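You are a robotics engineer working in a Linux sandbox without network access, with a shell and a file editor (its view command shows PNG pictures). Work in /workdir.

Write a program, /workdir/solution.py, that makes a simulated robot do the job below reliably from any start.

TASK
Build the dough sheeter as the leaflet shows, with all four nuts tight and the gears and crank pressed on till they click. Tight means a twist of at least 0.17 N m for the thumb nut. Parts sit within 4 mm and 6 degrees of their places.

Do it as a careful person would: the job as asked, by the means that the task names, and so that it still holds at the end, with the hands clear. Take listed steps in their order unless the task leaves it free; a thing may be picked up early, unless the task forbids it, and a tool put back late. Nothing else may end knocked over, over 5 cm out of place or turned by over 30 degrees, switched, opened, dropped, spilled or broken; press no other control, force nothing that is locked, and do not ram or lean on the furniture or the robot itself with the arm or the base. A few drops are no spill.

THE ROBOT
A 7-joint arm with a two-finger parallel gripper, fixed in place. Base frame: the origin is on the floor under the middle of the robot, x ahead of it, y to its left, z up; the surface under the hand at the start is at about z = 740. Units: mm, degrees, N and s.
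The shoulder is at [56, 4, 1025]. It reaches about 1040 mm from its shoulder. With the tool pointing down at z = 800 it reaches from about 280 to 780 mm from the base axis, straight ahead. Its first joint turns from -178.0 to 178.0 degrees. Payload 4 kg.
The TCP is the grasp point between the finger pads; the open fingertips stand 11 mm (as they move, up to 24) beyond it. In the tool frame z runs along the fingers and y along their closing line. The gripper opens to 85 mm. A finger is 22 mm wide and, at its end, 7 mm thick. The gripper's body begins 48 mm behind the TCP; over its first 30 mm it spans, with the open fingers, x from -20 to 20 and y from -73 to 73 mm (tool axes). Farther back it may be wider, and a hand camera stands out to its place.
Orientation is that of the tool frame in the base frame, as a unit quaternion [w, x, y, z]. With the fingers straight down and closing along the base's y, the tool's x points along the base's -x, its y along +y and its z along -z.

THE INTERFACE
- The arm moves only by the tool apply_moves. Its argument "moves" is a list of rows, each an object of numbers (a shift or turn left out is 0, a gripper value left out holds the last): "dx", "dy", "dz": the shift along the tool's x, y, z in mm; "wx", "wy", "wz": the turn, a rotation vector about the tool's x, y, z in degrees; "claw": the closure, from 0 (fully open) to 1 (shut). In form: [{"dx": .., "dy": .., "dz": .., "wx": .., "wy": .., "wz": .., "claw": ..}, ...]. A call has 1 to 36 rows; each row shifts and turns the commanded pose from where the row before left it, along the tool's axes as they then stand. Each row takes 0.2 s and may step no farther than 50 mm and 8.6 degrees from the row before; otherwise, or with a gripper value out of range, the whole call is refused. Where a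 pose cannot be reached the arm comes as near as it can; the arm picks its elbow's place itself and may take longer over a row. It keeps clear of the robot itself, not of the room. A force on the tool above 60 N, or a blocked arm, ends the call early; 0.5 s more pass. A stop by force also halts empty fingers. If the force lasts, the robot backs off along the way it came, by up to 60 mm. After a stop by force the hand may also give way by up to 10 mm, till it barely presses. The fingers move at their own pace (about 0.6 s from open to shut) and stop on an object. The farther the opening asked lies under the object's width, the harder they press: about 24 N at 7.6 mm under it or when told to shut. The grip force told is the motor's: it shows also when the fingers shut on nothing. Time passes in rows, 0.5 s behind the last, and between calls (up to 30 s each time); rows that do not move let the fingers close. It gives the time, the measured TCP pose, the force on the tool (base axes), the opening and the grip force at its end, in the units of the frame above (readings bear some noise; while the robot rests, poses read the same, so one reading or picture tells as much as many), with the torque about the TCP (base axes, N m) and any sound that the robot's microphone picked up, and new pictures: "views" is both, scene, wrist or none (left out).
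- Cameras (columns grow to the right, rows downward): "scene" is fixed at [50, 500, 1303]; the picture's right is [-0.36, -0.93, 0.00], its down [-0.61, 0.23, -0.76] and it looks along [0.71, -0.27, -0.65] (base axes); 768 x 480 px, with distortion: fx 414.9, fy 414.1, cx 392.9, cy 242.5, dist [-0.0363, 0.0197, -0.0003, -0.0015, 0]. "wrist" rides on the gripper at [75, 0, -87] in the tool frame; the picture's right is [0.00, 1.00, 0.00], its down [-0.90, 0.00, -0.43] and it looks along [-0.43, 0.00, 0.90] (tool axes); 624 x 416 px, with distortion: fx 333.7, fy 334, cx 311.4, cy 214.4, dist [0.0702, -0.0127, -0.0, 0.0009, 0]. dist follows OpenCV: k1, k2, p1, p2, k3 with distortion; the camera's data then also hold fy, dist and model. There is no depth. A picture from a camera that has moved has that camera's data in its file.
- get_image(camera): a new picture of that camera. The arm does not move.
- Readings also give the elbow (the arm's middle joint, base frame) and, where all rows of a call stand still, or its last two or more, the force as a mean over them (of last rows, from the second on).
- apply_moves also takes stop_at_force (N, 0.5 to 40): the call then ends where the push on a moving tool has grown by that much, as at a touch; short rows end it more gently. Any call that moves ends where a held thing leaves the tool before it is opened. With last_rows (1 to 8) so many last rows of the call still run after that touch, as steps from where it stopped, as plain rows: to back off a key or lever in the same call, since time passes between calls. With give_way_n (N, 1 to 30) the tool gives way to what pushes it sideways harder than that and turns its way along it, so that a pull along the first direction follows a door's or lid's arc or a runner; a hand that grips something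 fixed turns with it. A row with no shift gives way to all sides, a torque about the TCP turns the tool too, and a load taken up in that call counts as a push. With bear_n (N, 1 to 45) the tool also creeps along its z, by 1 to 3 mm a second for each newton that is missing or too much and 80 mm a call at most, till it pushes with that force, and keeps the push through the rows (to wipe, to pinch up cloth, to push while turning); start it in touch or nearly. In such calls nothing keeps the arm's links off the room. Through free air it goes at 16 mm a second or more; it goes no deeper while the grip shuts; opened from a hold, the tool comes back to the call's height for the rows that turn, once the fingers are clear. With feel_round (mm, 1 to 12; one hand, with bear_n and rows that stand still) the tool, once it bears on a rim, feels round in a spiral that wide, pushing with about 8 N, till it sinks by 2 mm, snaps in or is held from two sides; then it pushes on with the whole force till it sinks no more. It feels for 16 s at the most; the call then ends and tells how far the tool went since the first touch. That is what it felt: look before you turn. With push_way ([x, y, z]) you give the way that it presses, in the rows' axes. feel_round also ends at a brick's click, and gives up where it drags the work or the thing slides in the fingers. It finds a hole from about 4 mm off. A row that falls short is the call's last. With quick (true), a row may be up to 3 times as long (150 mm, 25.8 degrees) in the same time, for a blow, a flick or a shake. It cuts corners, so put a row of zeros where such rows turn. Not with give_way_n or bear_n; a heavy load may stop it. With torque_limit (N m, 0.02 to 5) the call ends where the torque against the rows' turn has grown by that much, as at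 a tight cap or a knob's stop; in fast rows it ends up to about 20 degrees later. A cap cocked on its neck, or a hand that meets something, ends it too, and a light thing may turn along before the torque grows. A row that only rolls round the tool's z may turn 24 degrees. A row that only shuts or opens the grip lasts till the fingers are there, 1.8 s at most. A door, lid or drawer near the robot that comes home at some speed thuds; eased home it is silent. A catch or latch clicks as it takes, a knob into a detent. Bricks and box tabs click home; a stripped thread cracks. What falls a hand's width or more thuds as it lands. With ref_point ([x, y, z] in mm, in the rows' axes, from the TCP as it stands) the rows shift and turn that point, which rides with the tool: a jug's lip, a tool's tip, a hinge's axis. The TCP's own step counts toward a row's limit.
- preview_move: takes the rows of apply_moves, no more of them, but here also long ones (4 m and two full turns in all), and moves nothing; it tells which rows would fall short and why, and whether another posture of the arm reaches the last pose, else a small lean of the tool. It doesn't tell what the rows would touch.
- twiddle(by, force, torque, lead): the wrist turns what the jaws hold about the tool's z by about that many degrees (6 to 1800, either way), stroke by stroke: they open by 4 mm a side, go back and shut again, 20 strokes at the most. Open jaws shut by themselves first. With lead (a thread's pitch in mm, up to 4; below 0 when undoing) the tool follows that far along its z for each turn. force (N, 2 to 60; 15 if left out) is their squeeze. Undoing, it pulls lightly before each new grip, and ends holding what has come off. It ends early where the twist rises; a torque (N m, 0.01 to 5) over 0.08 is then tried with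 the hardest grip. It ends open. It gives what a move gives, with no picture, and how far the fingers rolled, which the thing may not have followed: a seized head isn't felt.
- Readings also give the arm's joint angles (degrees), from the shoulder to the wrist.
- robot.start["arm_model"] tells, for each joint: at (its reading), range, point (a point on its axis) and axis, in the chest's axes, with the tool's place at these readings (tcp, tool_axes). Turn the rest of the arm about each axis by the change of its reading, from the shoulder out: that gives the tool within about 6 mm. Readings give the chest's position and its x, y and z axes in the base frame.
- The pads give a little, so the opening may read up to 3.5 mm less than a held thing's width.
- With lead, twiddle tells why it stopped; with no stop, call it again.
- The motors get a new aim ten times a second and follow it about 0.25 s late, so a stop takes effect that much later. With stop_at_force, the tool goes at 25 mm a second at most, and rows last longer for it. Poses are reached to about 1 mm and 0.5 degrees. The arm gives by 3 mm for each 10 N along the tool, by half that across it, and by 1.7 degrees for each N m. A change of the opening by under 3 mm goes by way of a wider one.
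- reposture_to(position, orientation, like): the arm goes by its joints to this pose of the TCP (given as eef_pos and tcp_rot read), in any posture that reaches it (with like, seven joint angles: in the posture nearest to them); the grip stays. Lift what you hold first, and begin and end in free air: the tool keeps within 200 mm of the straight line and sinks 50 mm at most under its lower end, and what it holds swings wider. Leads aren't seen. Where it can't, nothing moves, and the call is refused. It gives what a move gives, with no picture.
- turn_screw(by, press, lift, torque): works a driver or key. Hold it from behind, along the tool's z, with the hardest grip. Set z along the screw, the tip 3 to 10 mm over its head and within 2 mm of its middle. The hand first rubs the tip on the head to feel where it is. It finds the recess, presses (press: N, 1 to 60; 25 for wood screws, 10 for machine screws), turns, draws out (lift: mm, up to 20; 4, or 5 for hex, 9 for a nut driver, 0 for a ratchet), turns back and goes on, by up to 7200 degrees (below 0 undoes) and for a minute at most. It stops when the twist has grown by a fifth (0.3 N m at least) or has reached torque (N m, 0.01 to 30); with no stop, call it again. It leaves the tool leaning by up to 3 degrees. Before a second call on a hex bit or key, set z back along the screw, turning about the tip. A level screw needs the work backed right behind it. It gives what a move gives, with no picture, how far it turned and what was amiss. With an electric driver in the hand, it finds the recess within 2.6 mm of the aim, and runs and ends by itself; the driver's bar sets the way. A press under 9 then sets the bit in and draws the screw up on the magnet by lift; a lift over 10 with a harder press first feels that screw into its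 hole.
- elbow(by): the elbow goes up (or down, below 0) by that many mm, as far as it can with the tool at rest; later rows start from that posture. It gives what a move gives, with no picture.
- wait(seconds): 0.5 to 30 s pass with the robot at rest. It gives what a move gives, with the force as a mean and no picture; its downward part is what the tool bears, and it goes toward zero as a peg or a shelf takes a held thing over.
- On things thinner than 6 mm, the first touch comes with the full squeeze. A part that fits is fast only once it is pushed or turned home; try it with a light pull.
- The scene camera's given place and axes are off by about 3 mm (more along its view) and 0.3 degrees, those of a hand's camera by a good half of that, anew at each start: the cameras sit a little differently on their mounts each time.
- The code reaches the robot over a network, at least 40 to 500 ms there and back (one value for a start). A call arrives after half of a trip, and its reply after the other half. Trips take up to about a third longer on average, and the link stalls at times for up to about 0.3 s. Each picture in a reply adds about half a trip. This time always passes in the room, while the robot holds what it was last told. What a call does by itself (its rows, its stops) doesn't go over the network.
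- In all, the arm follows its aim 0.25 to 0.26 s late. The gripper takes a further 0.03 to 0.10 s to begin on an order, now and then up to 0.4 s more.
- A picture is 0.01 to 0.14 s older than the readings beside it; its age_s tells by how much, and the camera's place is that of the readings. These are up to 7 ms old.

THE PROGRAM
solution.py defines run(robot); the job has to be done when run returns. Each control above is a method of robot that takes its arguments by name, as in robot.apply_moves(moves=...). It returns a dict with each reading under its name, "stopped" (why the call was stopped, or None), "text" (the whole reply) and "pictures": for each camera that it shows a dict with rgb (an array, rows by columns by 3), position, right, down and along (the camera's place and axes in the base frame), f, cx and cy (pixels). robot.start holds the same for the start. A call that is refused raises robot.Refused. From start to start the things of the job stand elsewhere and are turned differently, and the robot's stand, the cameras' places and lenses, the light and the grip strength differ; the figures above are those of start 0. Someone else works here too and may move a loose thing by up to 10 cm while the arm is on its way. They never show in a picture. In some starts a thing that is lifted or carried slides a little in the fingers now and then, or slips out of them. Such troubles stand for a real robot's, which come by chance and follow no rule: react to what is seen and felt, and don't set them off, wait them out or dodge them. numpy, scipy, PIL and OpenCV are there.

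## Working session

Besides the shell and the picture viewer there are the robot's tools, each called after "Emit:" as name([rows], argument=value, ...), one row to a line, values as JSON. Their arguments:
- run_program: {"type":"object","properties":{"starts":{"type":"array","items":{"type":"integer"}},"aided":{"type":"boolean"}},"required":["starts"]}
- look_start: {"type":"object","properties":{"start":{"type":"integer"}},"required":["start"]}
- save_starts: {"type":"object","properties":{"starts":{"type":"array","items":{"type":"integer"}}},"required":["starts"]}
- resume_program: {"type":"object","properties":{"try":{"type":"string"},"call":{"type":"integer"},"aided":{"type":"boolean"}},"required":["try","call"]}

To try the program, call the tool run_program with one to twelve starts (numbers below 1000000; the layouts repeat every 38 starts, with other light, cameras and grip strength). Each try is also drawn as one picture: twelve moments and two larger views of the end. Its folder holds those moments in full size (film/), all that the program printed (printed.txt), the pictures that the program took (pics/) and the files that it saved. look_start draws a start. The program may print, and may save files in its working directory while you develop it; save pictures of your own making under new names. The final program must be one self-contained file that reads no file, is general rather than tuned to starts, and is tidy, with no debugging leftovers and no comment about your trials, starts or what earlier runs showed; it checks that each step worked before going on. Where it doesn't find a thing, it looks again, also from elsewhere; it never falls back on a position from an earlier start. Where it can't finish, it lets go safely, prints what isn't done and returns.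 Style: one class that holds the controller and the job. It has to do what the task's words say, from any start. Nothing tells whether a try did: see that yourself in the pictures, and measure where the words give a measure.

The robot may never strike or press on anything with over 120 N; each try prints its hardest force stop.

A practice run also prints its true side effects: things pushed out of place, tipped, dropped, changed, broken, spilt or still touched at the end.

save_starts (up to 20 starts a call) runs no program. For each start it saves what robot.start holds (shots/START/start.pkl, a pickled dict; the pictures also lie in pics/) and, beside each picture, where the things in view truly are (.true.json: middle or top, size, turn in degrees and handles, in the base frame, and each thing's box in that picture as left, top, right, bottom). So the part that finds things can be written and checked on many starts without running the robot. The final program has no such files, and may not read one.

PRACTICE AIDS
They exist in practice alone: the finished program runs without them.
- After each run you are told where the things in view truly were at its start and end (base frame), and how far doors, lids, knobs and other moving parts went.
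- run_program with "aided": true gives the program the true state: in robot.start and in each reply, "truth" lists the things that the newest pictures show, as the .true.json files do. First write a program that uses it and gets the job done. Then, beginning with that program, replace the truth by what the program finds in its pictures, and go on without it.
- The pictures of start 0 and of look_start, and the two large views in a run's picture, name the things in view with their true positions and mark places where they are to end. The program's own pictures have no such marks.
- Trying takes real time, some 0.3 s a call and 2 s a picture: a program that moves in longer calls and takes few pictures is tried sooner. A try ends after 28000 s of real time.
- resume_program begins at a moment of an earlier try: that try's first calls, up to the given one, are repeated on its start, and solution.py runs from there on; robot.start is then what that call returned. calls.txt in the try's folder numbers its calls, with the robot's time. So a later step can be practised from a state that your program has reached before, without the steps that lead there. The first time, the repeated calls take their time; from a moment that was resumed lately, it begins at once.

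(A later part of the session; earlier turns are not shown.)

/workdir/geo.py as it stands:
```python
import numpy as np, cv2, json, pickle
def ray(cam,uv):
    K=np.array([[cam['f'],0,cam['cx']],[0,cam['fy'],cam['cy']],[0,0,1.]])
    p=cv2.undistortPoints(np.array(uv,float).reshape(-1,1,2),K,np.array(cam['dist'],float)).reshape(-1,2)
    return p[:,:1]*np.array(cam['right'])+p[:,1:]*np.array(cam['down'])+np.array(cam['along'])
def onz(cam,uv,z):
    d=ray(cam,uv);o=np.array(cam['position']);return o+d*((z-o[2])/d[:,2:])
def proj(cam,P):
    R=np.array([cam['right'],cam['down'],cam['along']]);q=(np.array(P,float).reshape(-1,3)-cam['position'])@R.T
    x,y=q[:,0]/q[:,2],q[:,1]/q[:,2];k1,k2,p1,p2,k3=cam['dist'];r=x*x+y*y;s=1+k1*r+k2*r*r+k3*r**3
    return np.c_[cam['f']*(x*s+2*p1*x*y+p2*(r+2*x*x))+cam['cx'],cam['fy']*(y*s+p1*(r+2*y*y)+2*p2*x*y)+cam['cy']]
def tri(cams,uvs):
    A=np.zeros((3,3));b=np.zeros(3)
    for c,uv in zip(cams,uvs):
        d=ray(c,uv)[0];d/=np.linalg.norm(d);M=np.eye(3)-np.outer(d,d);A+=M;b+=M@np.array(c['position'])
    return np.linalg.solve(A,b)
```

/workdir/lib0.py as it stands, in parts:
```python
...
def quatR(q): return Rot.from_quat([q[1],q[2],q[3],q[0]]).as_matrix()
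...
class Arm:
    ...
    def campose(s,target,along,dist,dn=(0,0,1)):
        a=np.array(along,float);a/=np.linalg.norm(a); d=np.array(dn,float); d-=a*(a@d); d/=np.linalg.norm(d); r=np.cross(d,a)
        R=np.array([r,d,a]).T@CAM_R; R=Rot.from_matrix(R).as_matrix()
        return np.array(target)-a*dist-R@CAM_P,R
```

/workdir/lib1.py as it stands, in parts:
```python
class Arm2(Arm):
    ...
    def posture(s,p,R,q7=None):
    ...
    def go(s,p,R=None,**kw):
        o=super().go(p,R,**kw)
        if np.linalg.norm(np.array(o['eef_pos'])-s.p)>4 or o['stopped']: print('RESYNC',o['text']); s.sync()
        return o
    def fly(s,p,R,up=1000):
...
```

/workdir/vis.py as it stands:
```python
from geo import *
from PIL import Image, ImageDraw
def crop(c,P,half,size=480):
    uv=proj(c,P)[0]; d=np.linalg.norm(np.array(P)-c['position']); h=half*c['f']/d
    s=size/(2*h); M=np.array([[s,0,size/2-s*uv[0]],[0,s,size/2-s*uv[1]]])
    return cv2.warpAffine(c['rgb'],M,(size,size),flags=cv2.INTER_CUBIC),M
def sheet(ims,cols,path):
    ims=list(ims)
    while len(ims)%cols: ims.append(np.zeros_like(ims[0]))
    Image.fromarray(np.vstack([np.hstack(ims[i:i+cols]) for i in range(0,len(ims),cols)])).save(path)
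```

View /workdir/tmp/a.png

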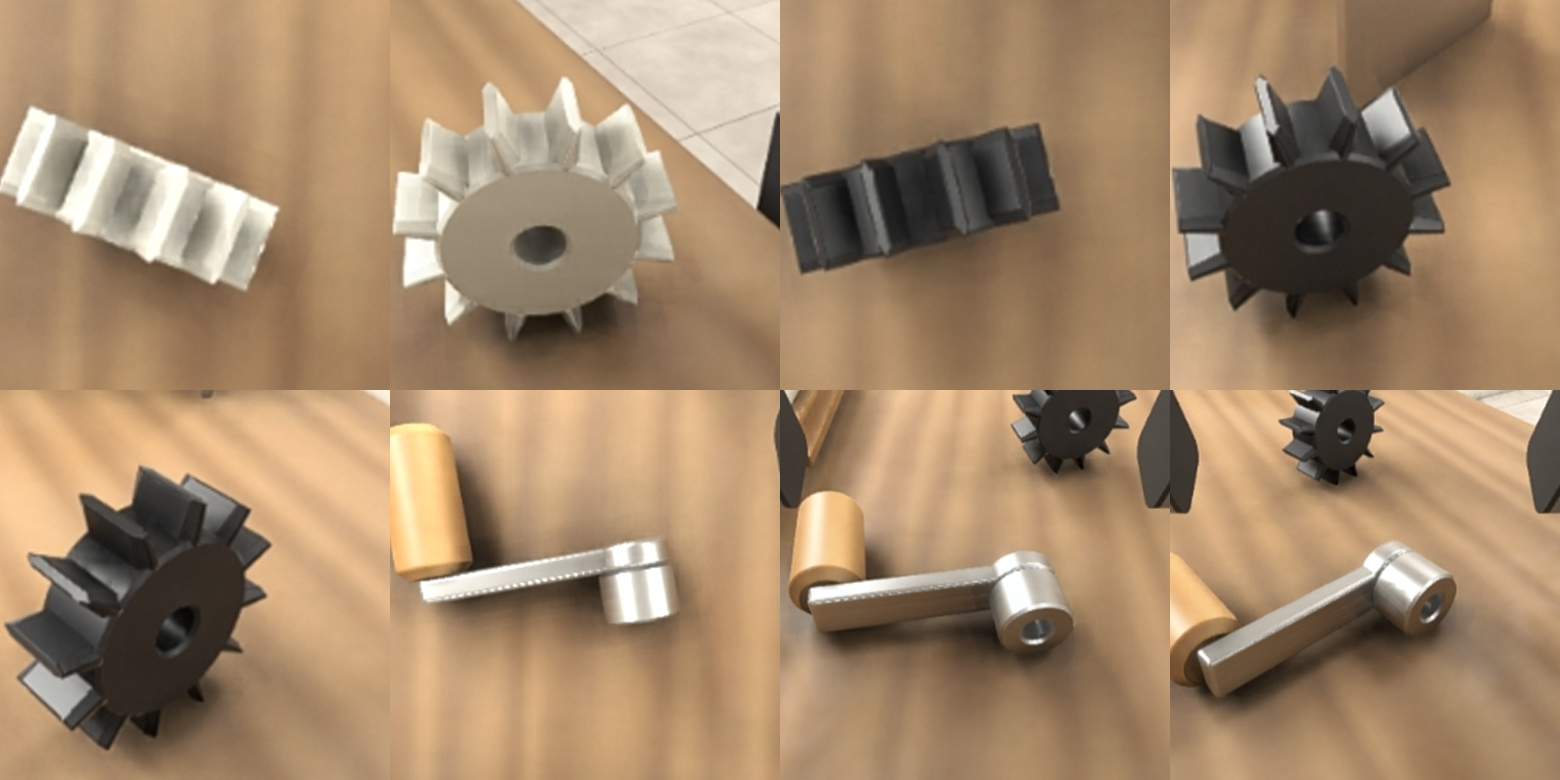

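```bash
cd /workdir; cat lib0.py kin.py lib1.py > solution.py; cat >> solution.py <<'E'
def run(robot):
    a=Arm2(robot); v=a.view
    sc=robot.start['pictures']['scene']
    t=sc['position']+sc['along']*340
    hand=[]
    for ang,cls in ((0,(0,.3,.5,.7,.8,1)),(90,(1,)),(180,(0,)),(270,(0,))):
      for roll in (0,20,-20,40,-40,60,-60,80,-80,100,-100):
        z=sc['down']*np.cos(np.radians(roll))+sc['right']*np.sin(np.radians(roll)); x=sc['along']
        R0=Rot.from_matrix(np.array([x,np.cross(z,x),z]).T).as_matrix()
        R=R0@Rot.from_euler('z',ang,degrees=True).as_matrix()
        if a.posture(t+z*90,R) is not None and a.fly(t+z*90,R,990):
            for cl in cls:
                o=a.go(a.p,claw=cl,still=4,views='both'); hand.append((o['eef_pos'],o['tcp_rot'],o['gripper_width'],o['pictures']))
            break
    pickle.dump((a.log,hand),open('log.pkl','wb'))
E
```

```text
(no output)
```

Emit:
run_program(starts=[0], aided=true)

```text
start 0: the program ran to its end; ended at 54 s after 13 calls; force stops 0; side effects: none; picture: runs/008_start0/film.png
truly, at the start (base frame, mm): sheeter base middle [604.0, 107.0, 821.0], turned -94.0 degrees; slotted cheek middle [624.0, 306.0, 800.0], turned -57.0 degrees; cap bar middle [725.0, 499.0, 748.0], turned -107.0 degrees; low bronze bearing middle [407.0, 404.0, 750.0], turned 159.0 degrees; gap block middle [329.0, 82.0, 761.0], turned 30.0 degrees; top bearing middle [382.0, 476.0, 757.0], turned 146.0 degrees; slotted cheek middle [545.0, 401.0, 800.0], turned -81.0 degrees; cap bar middle [377.0, 559.0, 748.0], turned 123.0 degrees; low bronze bearing middle [393.0, 112.0, 750.0], turned 118.0 degrees; gap block middle [476.0, 185.0, 761.0], turned -36.0 degrees; top bearing middle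 [500.0, 585.0, 757.0], turned 158.0 degrees; white roller middle [560.0, -188.0, 766.0], turned -180.0 degrees; steel roller middle [632.0, -195.0, 766.0], turned 180.0 degrees; feed bridge middle [400.0, -209.0, 785.0], turned -144.0 degrees; thumb nut middle [674.0, 428.0, 748.0], turned 178.0 degrees; thumb nut middle [557.0, 472.0, 748.0], turned -9.0 degrees
truly, at the end (base frame, mm): sheeter base middle [604.0, 107.0, 821.0], turned -94.0 degrees; slotted cheek middle [624.0, 306.0, 800.0], turned -57.0 degrees; cap bar middle [725.0, 499.0, 748.0], turned -107.0 degrees; low bronze bearing middle [407.0, 404.0, 750.0], turned 159.0 degrees; gap block middle [329.0, 82.0, 761.0], turned 30.0 degrees; top bearing middle [382.0, 476.0, 757.0], turned 146.0 degrees; slotted cheek middle [545.0, 401.0, 800.0], turned -81.0 degrees; cap bar middle [377.0, 559.0, 748.0], turned 123.0 degrees; low bronze bearing middle [393.0, 112.0, 750.0], turned 118.0 degrees; gap block middle [476.0, 185.0, 761.0], turned -36.0 degrees; top bearing middle [500.0, 585.0, 757.0], turned 158.0 degrees; white roller middle [560.0, -188.0, 766.0], turned -180.0 degrees; steel roller middle [632.0, -195.0, 766.0], turned 180.0 degrees; feed bridge middle [400.0, -209.0, 785.0], turned -144.0 degrees; thumb nut middle [674.0, 428.0, 748.0], turned 178.0 degrees; thumb nut middle [557.0, 472.0, 748.0], turned -9.0 degrees
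repost [ 44.  32.   0.  82. -36.  86. -56.] [ 43.  32.  -1.  82. -36.  86. -56.] dq 181.0 dt 8.9 real 6.6 [ 0.2 -0.  -0.4]
go [ 237.3  428.7 1014. ] err [ 0.33 -0.03 -0.15] [ 0.17  0.12 -0.1 ] F [-1.0, -0.1, -0.5] w 85.2 t 10.6 q [43.3, 32.4, -1.4, 82.4, -35.7, 85.6, -56.1]
go [ 237.3  428.7 1014. ] err [ 0.33 -0.03 -0.15] [ 0.17  0.12 -0.1 ] F [-0.5, 0.2, -0.4] w 59.9 t 12.8 q [43.3, 32.4, -1.4, 82.4, -35.7, 85.6, -56.1]
go [ 237.3  428.7 1014. ] err [ 0.33 -0.03 -0.15] [ 0.17  0.12 -0.1 ] F [1.2, -0.6, 0.2] w 42.0 t 15.0 q [43.3, 32.4, -1.4, 82.4, -35.7, 85.6, -56.1]
go [ 237.3  428.7 1014. ] err [ 0.33 -0.03 -0.15] [ 0.17  0.12 -0.1 ] F [-0.5, 0.2, -0.4] w 25.0 t 17.2 q [43.3, 32.4, -1.4, 82.4, -35.7, 85.6, -56.1]
go [ 237.3  428.7 1014. ] err [ 0.33 -0.03 -0.15] [ 0.17  0.12 -0.1 ] F [-0.2, -0.2, 1.2] w 17.2 t 19.4 q [43.3, 32.4, -1.4, 82.4, -35.7, 85.6, -56.1]
go [ 237.3  428.7 1014. ] err [ 0.33 -0.03 -0.15] [ 0.17  0.12 -0.1 ] F [-0.1, 0.5, -0.9] w 0.0 t 21.6 q [43.3, 32.4, -1.4, 82.4, -35.7, 85.6, -56.1]
repost [  44.   32.    0.   82.  -36.   86. -146.] [  45.   32.    1.   83.  -36.   86. -146.] dq 90.0 dt 5.8 real 4.2 [-0.3  0.4 -0.1]
go [ 237.3  428.7 1014. ] err [-0.27  0.27 -0.05] [ 0.02 -0.24 -0.2 ] F [0.1, 0.1, 0.1] w 0.0 t 29.1 q [44.8, 32.1, 0.8, 82.6, -36.4, 85.9, -145.6]
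repost [ 44.  32.   0.  82. -36.  86. 124.] [ 42.  32.  -4.  82. -34.  85. 122.] dq 270.0 dt 14.7 real 12.6 [-0.2 -0.1  0.2]
go [ 237.3  428.7 1014. ] err [-0.47 -0.03  0.25] [-0.11  0.02 -0.12] F [0.6, 0.5, 0.4] w 85.5 t 46.1 q [41.5, 32.4, -4.6, 82.3, -34.2, 84.9, 122.4]
repost [ 44.  32.   0.  82. -36.  86.  34.] [ 44.  32.  -1.  82. -36.  86.  34.] dq 88.0 dt 5.7 real 4.6 [ 0.2  0.1 -0.1]
go [ 237.3  428.7 1014. ] err [ 0.23 -0.03 -0.15] [0.01 0.1  0.09] F [0.3, 0.1, 0.2] w 85.5 t 53.6 q [43.6, 32.5, -1.1, 82.2, -35.7, 85.9, 34.0]
```

```bash
cd /workdir; python3 - <<'E'
from vis import *
from lib0 import quatR
L,hand=pickle.load(open('runs/008_start0/log.pkl','rb'))
ims=[]
for p,q,w,pics in hand:
    R=quatR(q);c=pics['scene'];print(w,p,R.T@c['along'])
    k=1 if abs((R.T@c['along'])[0])>.7 else 0
    u,v=np.meshgrid(np.arange(-120,120,.5),np.arange(-250,40,.5))
    P=np.array(p)+u.reshape(-1,1)*R[:,k]+v.reshape(-1,1)*R[:,2]
    uv=proj(c,P).astype(np.float32).reshape(*u.shape,2)
    im=cv2.remap(c['rgb'],uv[...,0],uv[...,1],cv2.INTER_CUBIC); im=(255*(im/255.)**.6).astype(np.uint8)
    for g in range(-120,120,20): cv2.line(im,((g+120)*2,0),((g+120)*2,580),(0,255,0) if g else (255,0,0),1)
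    for g in range(-240,40,20): cv2.line(im,(0,(g+250)*2),(480,(g+250)*2),(0,255,0) if g else (255,0,0),1)
    ims.append(cv2.addWeighted(im,.35,(255*(cv2.remap(c['rgb'],uv[...,0],uv[...,1],cv2.INTER_CUBIC)/255.)**.6).astype(np.uint8),.65,0))
sheet([ims[i] for i in (0,2,3,5,6,7) if i<len(ims)],3,'tmp/a.png')
E
```

```text
85.2 [237.6, 428.7, 1013.8] [ 1.00001439e+00 -1.54667833e-05 -3.01585263e-03]
59.9 [237.6, 428.7, 1013.8] [ 1.00001439e+00 -1.54667833e-05 -3.01585263e-03]
42.0 [237.6, 428.7, 1013.8] [ 1.00001439e+00 -1.54667833e-05 -3.01585263e-03]
25.0 [237.6, 428.7, 1013.8] [ 1.00001439e+00 -1.54667833e-05 -3.01585263e-03]
17.2 [237.6, 428.7, 1013.8] [ 1.00001439e+00 -1.54667833e-05 -3.01585263e-03]
0.0 [237.6, 428.7, 1013.8] [ 1.00001439e+00 -1.54667833e-05 -3.01585263e-03]
0.0 [237.0, 429.0, 1013.9] [-0.001438   -1.00001068  0.00379947]
85.5 [236.8, 428.7, 1014.2] [-1.00001510e+00  2.75177701e-03  3.14383968e-04]
85.5 [237.5, 428.7, 1013.8] [-9.16262460e-04  1.00001709e+00 -1.68855802e-03]
```

View /workdir/tmp/a.png

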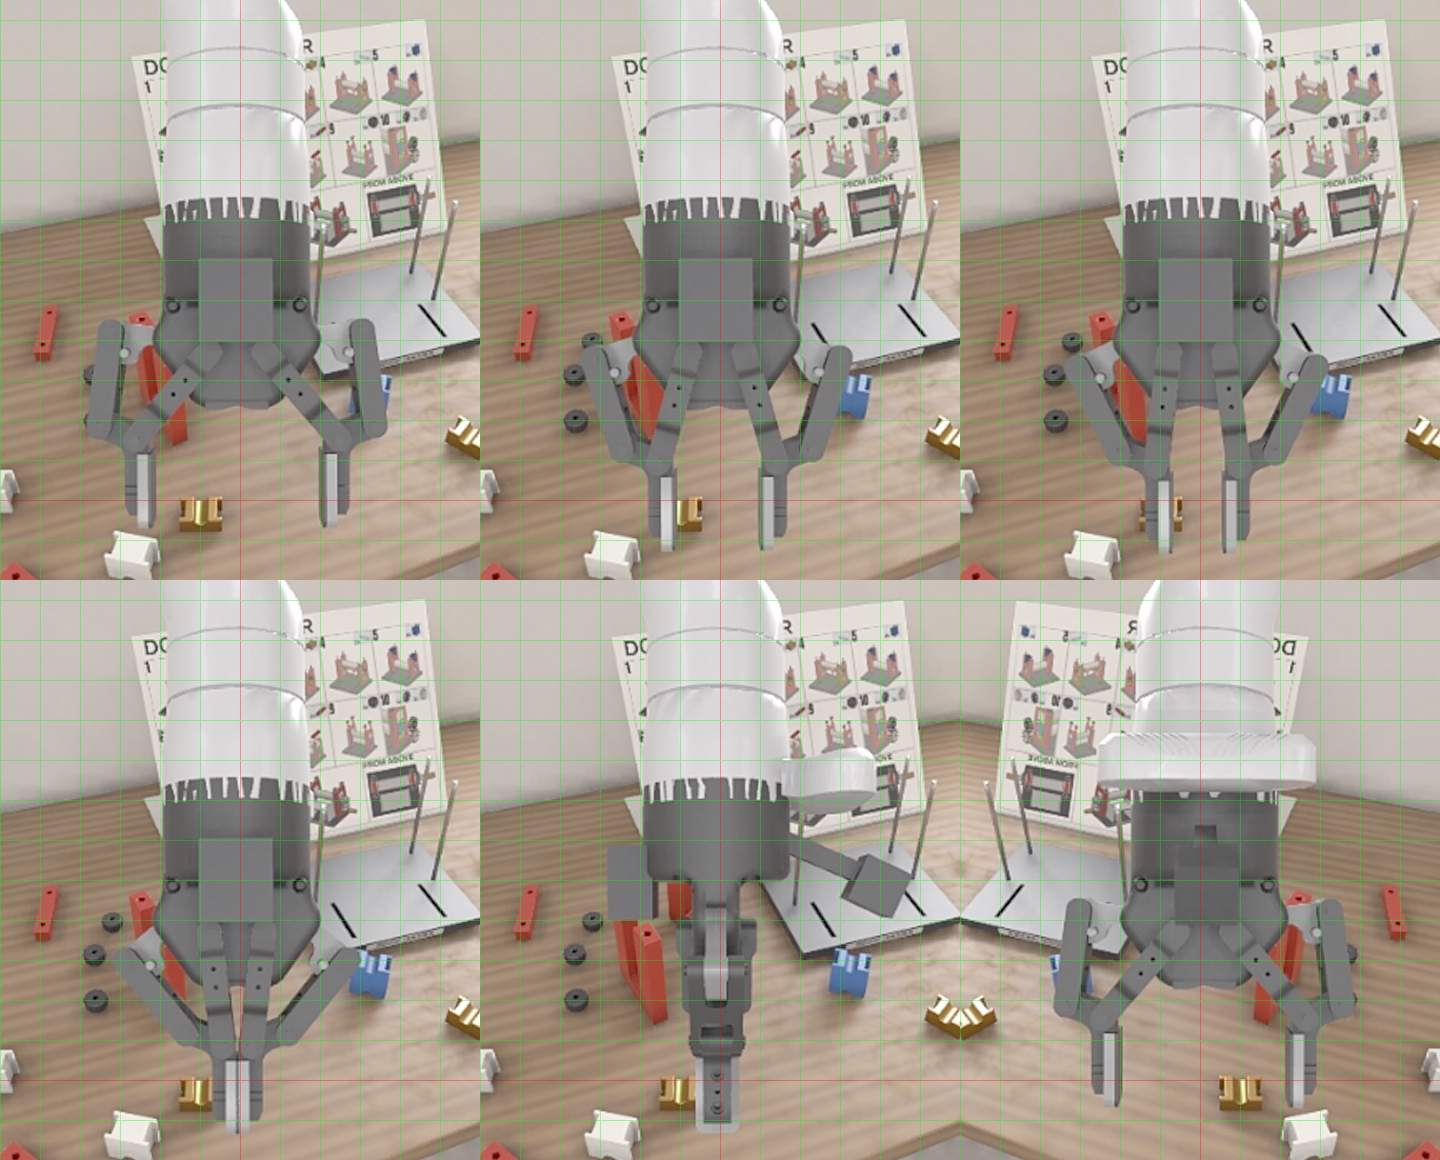

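```bash
cd /workdir
cat lib0.py kin.py lib1.py > solution.py; cat >> solution.py <<'E'
def run(robot):
    a=Arm2(robot)
    first=True
    for az in range(80,-61,-14):
        c,s=np.cos(np.radians(az)),np.sin(np.radians(az))
        p,R=a.campose((60+520*c,520*s,740),(0,0,-1),410,dn=(s,-c,0)) 
        if first: a.fly(p,R,1030); first=False
        o=a.go(p,R,views='wrist',still=1)
    b=[t for t in robot.start['truth'] if t['name']=='sheeter base'][0]['centre']
    az=np.degrees(np.arctan2(b[1],b[0]-60))
    for d,pitch in ((70,72),(180,72),(290,72)):
        c,n=np.cos(np.radians(az+d)),np.sin(np.radians(az+d));cp,sp=np.cos(np.radians(pitch)),np.sin(np.radians(pitch))
        p,R=a.campose((b[0],b[1],800),(c*cp,n*cp,-sp),290,dn=(c*sp,n*sp,cp))
        if d==70: a.fly(p,R,960)
        a.go(p,R,views='wrist',still=2)
E
```

```text
(no output)
```

Emit:
run_program(starts=[0,2,5,11,13,14,26,29,31,35,12,4], aided=true)

```text
start 0: the program ran to its end; ended at 53 s after 16 calls; force stops 0; side effects: none; picture: runs/009_start0/film.png
truly, at the start (base frame, mm): sheeter base middle [604.0, 107.0, 821.0], turned -94.0 degrees; slotted cheek middle [624.0, 306.0, 800.0], turned -57.0 degrees; cap bar middle [725.0, 499.0, 748.0], turned -107.0 degrees; low bronze bearing middle [407.0, 404.0, 750.0], turned 159.0 degrees; gap block middle [329.0, 82.0, 761.0], turned 30.0 degrees; top bearing middle [382.0, 476.0, 757.0], turned 146.0 degrees; slotted cheek middle [545.0, 401.0, 800.0], turned -81.0 degrees; cap bar middle [377.0, 559.0, 748.0], turned 123.0 degrees; low bronze bearing middle [393.0, 112.0, 750.0], turned 118.0 degrees; gap block middle [476.0, 185.0, 761.0], turned -36.0 degrees; top bearing middle [500.0, 585.0, 757.0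], turned 158.0 degrees; white roller middle [560.0, -188.0, 766.0], turned -180.0 degrees; steel roller middle [632.0, -195.0, 766.0], turned 180.0 degrees; feed bridge middle [400.0, -209.0, 785.0], turned -144.0 degrees; thumb nut middle [674.0, 428.0, 748.0], turned 178.0 degrees; thumb nut middle [557.0, 472.0, 748.0], turned -9.0 degrees
truly, at the end (base frame, mm): sheeter base middle [604.0, 107.0, 821.0], turned -94.0 degrees; slotted cheek middle [624.0, 306.0, 800.0], turned -57.0 degrees; cap bar middle [725.0, 499.0, 748.0], turned -107.0 degrees; low bronze bearing middle [407.0, 404.0, 750.0], turned 159.0 degrees; gap block middle [329.0, 82.0, 761.0], turned 30.0 degrees; top bearing middle [382.0, 476.0, 757.0], turned 146.0 degrees; slotted cheek middle [545.0, 401.0, 800.0], turned -81.0 degrees; cap bar middle [377.0, 559.0, 748.0], turned 123.0 degrees; low bronze bearing middle [393.0, 112.0, 750.0], turned 118.0 degrees; gap block middle [476.0, 185.0, 761.0], turned -36.0 degrees; top bearing middle [500.0, 585.0, 757.0], turned 158.0 degrees; white roller middle [560.0, -188.0, 766.0], turned -180.0 degrees; steel roller middle [632.0, -195.0, 766.0], turned 180.0 degrees; feed bridge middle [400.0, -209.0, 785.0], turned -144.0 degrees; thumb nut middle [674.0, 428.0, 748.0], turned 178.0 degrees; thumb nut middle [557.0, 472.0, 748.0], turned -9.0 degrees
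repost [ 62.  34.   0.  66. -24.  88. 110.] [ 60.  34.  -4.  66. -22.  88. 108.] dq 232.0 dt 12.5 real 8.2 [ 0.  -0.2 -0.2]
go [ 180.2  506.8 1039.2] err [ 0.24 -0.23  0.19] [-0.07  0.08 -0.22] F [-1.0, -0.1, -0.5] w 85.2 t 13.6 q [60.2, 34.2, -4.1, 66.0, -22.1, 87.6, 108.4]
go [ 299.2  462.7 1039.2] err [ 0.59 -0.31  0.29] [-0.02 -0.05 -0.14] F [0.0, -0.7, -1.0] w 85.2 t 15.3 q [48.7, 34.0, 0.5, 66.0, -24.3, 88.3, 110.2]
go [ 404.   391.1 1039.2] err [-0.24  1.1  -0.01] [ 0.15  0.04 -0.08] F [-0.5, 0.2, -0.3] w 85.2 t 16.9 q [37.4, 34.0, 5.6, 66.2, -27.2, 89.1, 112.1]
go [ 488.4  296.2 1039.2] err [-0.14  0.75  0.39] [ 0.15 -0.08  0.04] F [-0.1, 0.8, -0.4] w 85.2 t 18.6 q [25.1, 33.9, 8.7, 66.3, -28.6, 89.7, 113.2]
go [ 547.4  183.8 1039.2] err [ 0.72  0.1  -0.51] [-0.04 -0.08  0.01] F [0.4, -0.1, 0.1] w 85.2 t 20.5 q [13.6, 34.1, 13.5, 66.4, -30.9, 90.6, 115.0]
go [ 577.4   60.4 1039.2] err [ 0.03 -0.43 -0.61] [0.04 0.15 0.02] F [0.0, -0.1, -0.2] w 85.2 t 22.1 q [2.1, 34.5, 18.5, 66.5, -33.4, 91.9, 116.6]
go [ 576.6  -66.5 1039.2] err [ 0.28  0.13 -0.01] [0.04 0.05 0.11] F [1.0, -0.6, 1.0] w 85.2 t 24.0 q [-9.5, 34.8, 23.0, 66.6, -35.6, 93.0, 118.1]
go [ 545.2 -189.5 1039.2] err [ 0.52 -0.07  0.69] [ 0.16 -0.19  0.27] F [0.5, 0.3, 0.1] w 85.2 t 25.7 q [-21.5, 35.3, 27.2, 66.6, -37.9, 94.2, 119.7]
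go [ 484.9 -301.3 1039.2] err [-0.21 -1.22  0.19] [ 0.15 -0.24  0.05] F [0.6, -0.2, 0.5] w 85.2 t 27.3 q [-33.6, 35.8, 31.4, 66.8, -40.0, 95.2, 121.1]
go [ 399.4 -395.1 1039.2] err [0.39 0.42 0.19] [-0.01 -0.1  -0.04] F [0.6, -0.2, 0.4] w 85.2 t 29.1 q [-46.0, 36.0, 34.0, 67.2, -41.1, 95.7, 121.7]
go [ 293.7 -465.5 1039.2] err [-0.74 -0.7  -2.11] [-0.01 -0.03  0.06] F [0.2, 0.9, 0.9] w 85.2 t 30.8 q [-58.1, 37.0, 38.4, 67.3, -43.3, 96.9, 123.4]
repost [  12.   37.    0.   67.    7.   79. -113.] [  13.   37.    2.   66.    6.   79. -112.] dq 236.0 dt 12.9 real 8.6 [ 0.2 -0.2  0.3]
go [599.9  80.8 979.8] err [ 0.29 -0.18  0.29] [ 0.14  0.05 -0.15] F [0.7, -1.3, 0.3] w 85.2 t 45.1 q [13.1, 37.1, 1.8, 66.4, 5.9, 79.2, -112.0]
go [630.  112.1 979.8] err [-0.34 -0.52  0.39] [ 0.1  -0.25  0.03] F [0.0, -0.4, -0.6] w 85.2 t 49.2 q [-3.9, 37.2, -27.9, 70.8, 18.7, 68.4, -12.7]
go [590.3 129.7 979.8] err [-0.18  0.18 -0.21] [ 0.07 -0.11 -0.13] F [-0.3, 0.7, 0.4] w 85.2 t 53.2 q [-14.7, 47.5, -55.7, 65.4, 30.3, 84.0, 87.5]

start 2: the program ran to its end; ended at 53 s after 16 calls; force stops 0; side effects: none; picture: runs/009_start2/film.png
truly, at the start (base frame, mm): sheeter base middle [481.0, -84.0, 821.0], turned 4.0 degrees; slotted cheek middle [615.0, 94.0, 800.0], turned -75.0 degrees; cap bar middle [607.0, 286.0, 748.0], turned -83.0 degrees; low bronze bearing middle [350.0, 65.0, 750.0], turned -118.0 degrees; gap block middle [725.0, 381.0, 761.0], turned -17.0 degrees; top bearing middle [674.0, -12.0, 757.0], turned -5.0 degrees; slotted cheek middle [609.0, 213.0, 800.0], turned -124.0 degrees; cap bar middle [697.0, 178.0, 748.0], turned 19.0 degrees; low bronze bearing middle [435.0, 261.0, 750.0], turned -92.0 degrees; gap block middle [511.0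, 145.0, 761.0], turned 76.0 degrees; top bearing middle [460.0, 200.0, 757.0], turned 66.0 degrees; white roller middle [560.0, -388.0, 766.0], turned -180.0 degrees; steel roller middle [632.0, -395.0, 766.0], turned 180.0 degrees; feed bridge middle [395.0, -489.0, 785.0], turned -22.0 degrees; thumb nut middle [442.0, 389.0, 748.0], turned -26.0 degrees; thumb nut middle [585.0, 473.0, 748.0], turned 108.0 degrees
truly, at the end (base frame, mm): sheeter base middle [481.0, -84.0, 821.0], turned 4.0 degrees; slotted cheek middle [615.0, 94.0, 800.0], turned -75.0 degrees; cap bar middle [607.0, 286.0, 748.0], turned -83.0 degrees; low bronze bearing middle [350.0, 65.0, 750.0], turned -118.0 degrees; gap block middle [725.0, 381.0, 761.0], turned -17.0 degrees; top bearing middle [674.0, -12.0, 757.0], turned -5.0 degrees; slotted cheek middle [609.0, 213.0, 800.0], turned -124.0 degrees; cap bar middle [697.0, 178.0, 748.0], turned 19.0 degrees; low bronze bearing middle [435.0, 261.0, 750.0], turned -92.0 degrees; gap block middle [511.0, 145.0, 761.0], turned 76.0 degrees; top bearing middle [460.0, 200.0, 757.0], turned 66.0 degrees; white roller middle [560.0, -388.0, 766.0], turned -180.0 degrees; steel roller middle [632.0, -395.0, 766.0], turned 180.0 degrees; feed bridge middle [395.0, -489.0, 785.0], turned -22.0 degrees; thumb nut middle [442.0, 389.0, 748.0], turned -26.0 degrees; thumb nut middle [585.0, 473.0, 748.0], turned 108.0 degrees
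repost [ 62.  34.   0.  66. -24.  88. 110.] [ 60.  34.  -4.  66. -22.  88. 109.] dq 265.0 dt 14.1 real 7.3 [-0.1 -0.2 -0.5]
go [ 180.2  506.8 1039.2] err [ 0.04 -0.23 -0.31] [-0.01  0.19  0.  ] F [0.8, 0.3, -0.7] w 85.3 t 15.1 q [60.0, 34.2, -4.4, 66.1, -22.1, 87.5, 108.7]
go [ 299.2  462.7 1039.2] err [-0.11 -0.31 -0.01] [ 0.05  0.16 -0.02] F [0.7, 0.0, -1.2] w 85.3 t 16.6 q [48.7, 34.0, 0.6, 66.2, -24.6, 88.3, 110.4]
go [ 404.   391.1 1039.2] err [ 0.66 -0.2  -0.61] [ 0.05  0.07 -0.06] F [0.1, -0.4, 0.9] w 85.3 t 18.2 q [37.2, 34.0, 5.5, 66.2, -27.0, 89.2, 112.1]
go [ 488.4  296.2 1039.2] err [0.56 0.85 0.49] [ 0.19  0.05 -0.1 ] F [0.1, 0.4, 0.2] w 85.3 t 19.9 q [24.9, 34.1, 8.5, 66.1, -28.6, 89.8, 113.1]
go [ 547.4  183.8 1039.2] err [ 0.72 -0.5  -0.31] [-0.04 -0.08  0.01] F [-0.7, 0.4, -0.6] w 85.3 t 21.4 q [13.4, 34.1, 13.3, 66.4, -30.8, 90.6, 114.9]
go [ 577.4   60.4 1039.2] err [ 0.23  0.87 -0.71] [ 0.15 -0.23 -0.08] F [-0.3, -0.3, -0.5] w 85.3 t 23.0 q [2.0, 34.3, 18.2, 66.9, -33.5, 91.4, 116.7]
go [ 576.6  -66.5 1039.2] err [-0.22 -0.57 -1.01] [ 0.13 -0.14 -0.19] F [-0.2, -0.5, 0.3] w 85.3 t 24.6 q [-9.5, 34.8, 23.4, 67.0, -36.0, 92.8, 118.4]
go [ 545.2 -189.5 1039.2] err [ 0.52 -0.57 -1.91] [ 0.02 -0.06 -0.2 ] F [0.9, -0.1, 0.0] w 85.3 t 26.1 q [-22.1, 35.1, 25.8, 67.0, -37.1, 93.2, 119.1]
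go [ 484.9 -301.3 1039.2] err [ 0.69  1.28 -0.41] [ 0.09 -0.12  0.01] F [1.0, -0.4, 0.7] w 85.3 t 27.6 q [-33.8, 35.5, 30.3, 67.1, -39.4, 94.6, 120.6]
go [ 399.4 -395.1 1039.2] err [ 0.29 -1.08 -0.41] [ 0.13 -0.16 -0.03] F [0.4, 0.2, 0.8] w 85.3 t 29.1 q [-45.8, 36.4, 34.8, 66.9, -41.6, 96.0, 121.9]
go [ 293.7 -465.5 1039.2] err [ 0.36 -0.1   0.39] [-0.15 -0.18 -0.21] F [0.0, -0.5, -0.2] w 85.3 t 30.7 q [-57.7, 36.9, 39.1, 67.2, -43.8, 97.2, 123.3]
repost [ -10.   21.    0.   94.    7.   68. -114.] [  -9.   21.    1.   94.    7.   68. -114.] dq 238.0 dt 12.9 real 9.7 [-0.2 -0.   0.2]
go [ 467.2 -106.7  979.8] err [-0.32 -0.02  0.09] [-0.07 -0.12  0.13] F [-0.6, 0.3, 0.6] w 85.3 t 44.8 q [-9.0, 20.6, 1.1, 94.2, 7.1, 68.0, -113.9]
go [507.  -89.2 979.8] err [ 0.18 -0.41  0.09] [ 0.03 -0.15  0.01] F [0.4, 0.2, 0.2] w 85.3 t 48.6 q [-28.9, 20.3, -23.7, 96.9, 10.1, 57.2, -9.1]
go [477.  -57.8 979.8] err [ 0.32 -0.53  0.29] [0.01 0.24 0.16] F [0.1, -0.3, 1.1] w 85.3 t 52.5 q [-47.7, 30.2, -53.2, 92.5, 17.4, 70.3, 90.9]

start 5: the program ran to its end; ended at 54 s after 16 calls; force stops 0; side effects: none; picture: runs/009_start5/film.png
truly, at the start (base frame, mm): sheeter base middle [529.0, -30.0, 821.0], turned 2.0 degrees; slotted cheek middle [577.0, 194.0, 800.0], turned -71.0 degrees; cap bar middle [758.0, 302.0, 748.0], turned 152.0 degrees; low bronze bearing middle [452.0, 126.0, 750.0], turned -132.0 degrees; gap block middle [633.0, 479.0, 761.0], turned 153.0 degrees; top bearing middle [327.0, 174.0, 757.0], turned -4.0 degrees; slotted cheek middle [600.0, 270.0, 800.0], turned -72.0 degrees; cap bar middle [435.0, 551.0, 748.0], turned -119.0 degrees; low bronze bearing middle [433.0, 245.0, 750.0], turned -104.0 degrees; gap block middle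 [613.0, 415.0, 761.0], turned -47.0 degrees; top bearing middle [374.0, 4.0, 757.0], turned 80.0 degrees; white roller middle [560.0, -288.0, 766.0], turned -180.0 degrees; steel roller middle [631.0, -295.0, 766.0], turned 180.0 degrees; feed bridge middle [410.0, -362.0, 785.0], turned -72.0 degrees; thumb nut middle [360.0, 388.0, 748.0], turned -112.0 degrees; thumb nut middle [619.0, 364.0, 748.0], turned 92.0 degrees
truly, at the end (base frame, mm): sheeter base middle [529.0, -30.0, 821.0], turned 2.0 degrees; slotted cheek middle [577.0, 194.0, 800.0], turned -71.0 degrees; cap bar middle [758.0, 302.0, 748.0], turned 152.0 degrees; low bronze bearing middle [452.0, 126.0, 750.0], turned -132.0 degrees; gap block middle [633.0, 479.0, 761.0], turned 153.0 degrees; top bearing middle [327.0, 174.0, 757.0], turned -4.0 degrees; slotted cheek middle [600.0, 270.0, 800.0], turned -72.0 degrees; cap bar middle [435.0, 551.0, 748.0], turned -119.0 degrees; low bronze bearing middle [433.0, 245.0, 750.0], turned -104.0 degrees; gap block middle [613.0, 415.0, 761.0], turned -47.0 degrees; top bearing middle [374.0, 4.0, 757.0], turned 80.0 degrees; white roller middle [560.0, -288.0, 766.0], turned -180.0 degrees; steel roller middle [631.0, -295.0, 766.0], turned 180.0 degrees; feed bridge middle [410.0, -362.0, 785.0], turned -72.0 degrees; thumb nut middle [360.0, 388.0, 748.0], turned -112.0 degrees; thumb nut middle [619.0, 364.0, 748.0], turned 92.0 degrees
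low a turn about the tool's z of: [310.0, -70.0]
chest position: [-0.1, 0.1, 1025.0]
chest axes: [[1.0, -0.0001, 0.0], [0.0001, 1.0, 0.0], [0.0, 0.0, 1.0]]
go [ 577.4   60.4 1039.2] err [-2.77 -0.43 -0.61] [-0.04 -0.04 -0.28] F [0.1, -0.3, -0.6] w 85.0 t 23.8 q [1.7, 33.9, 17.6, 67.4, -32.9, 91.2, 116.3]
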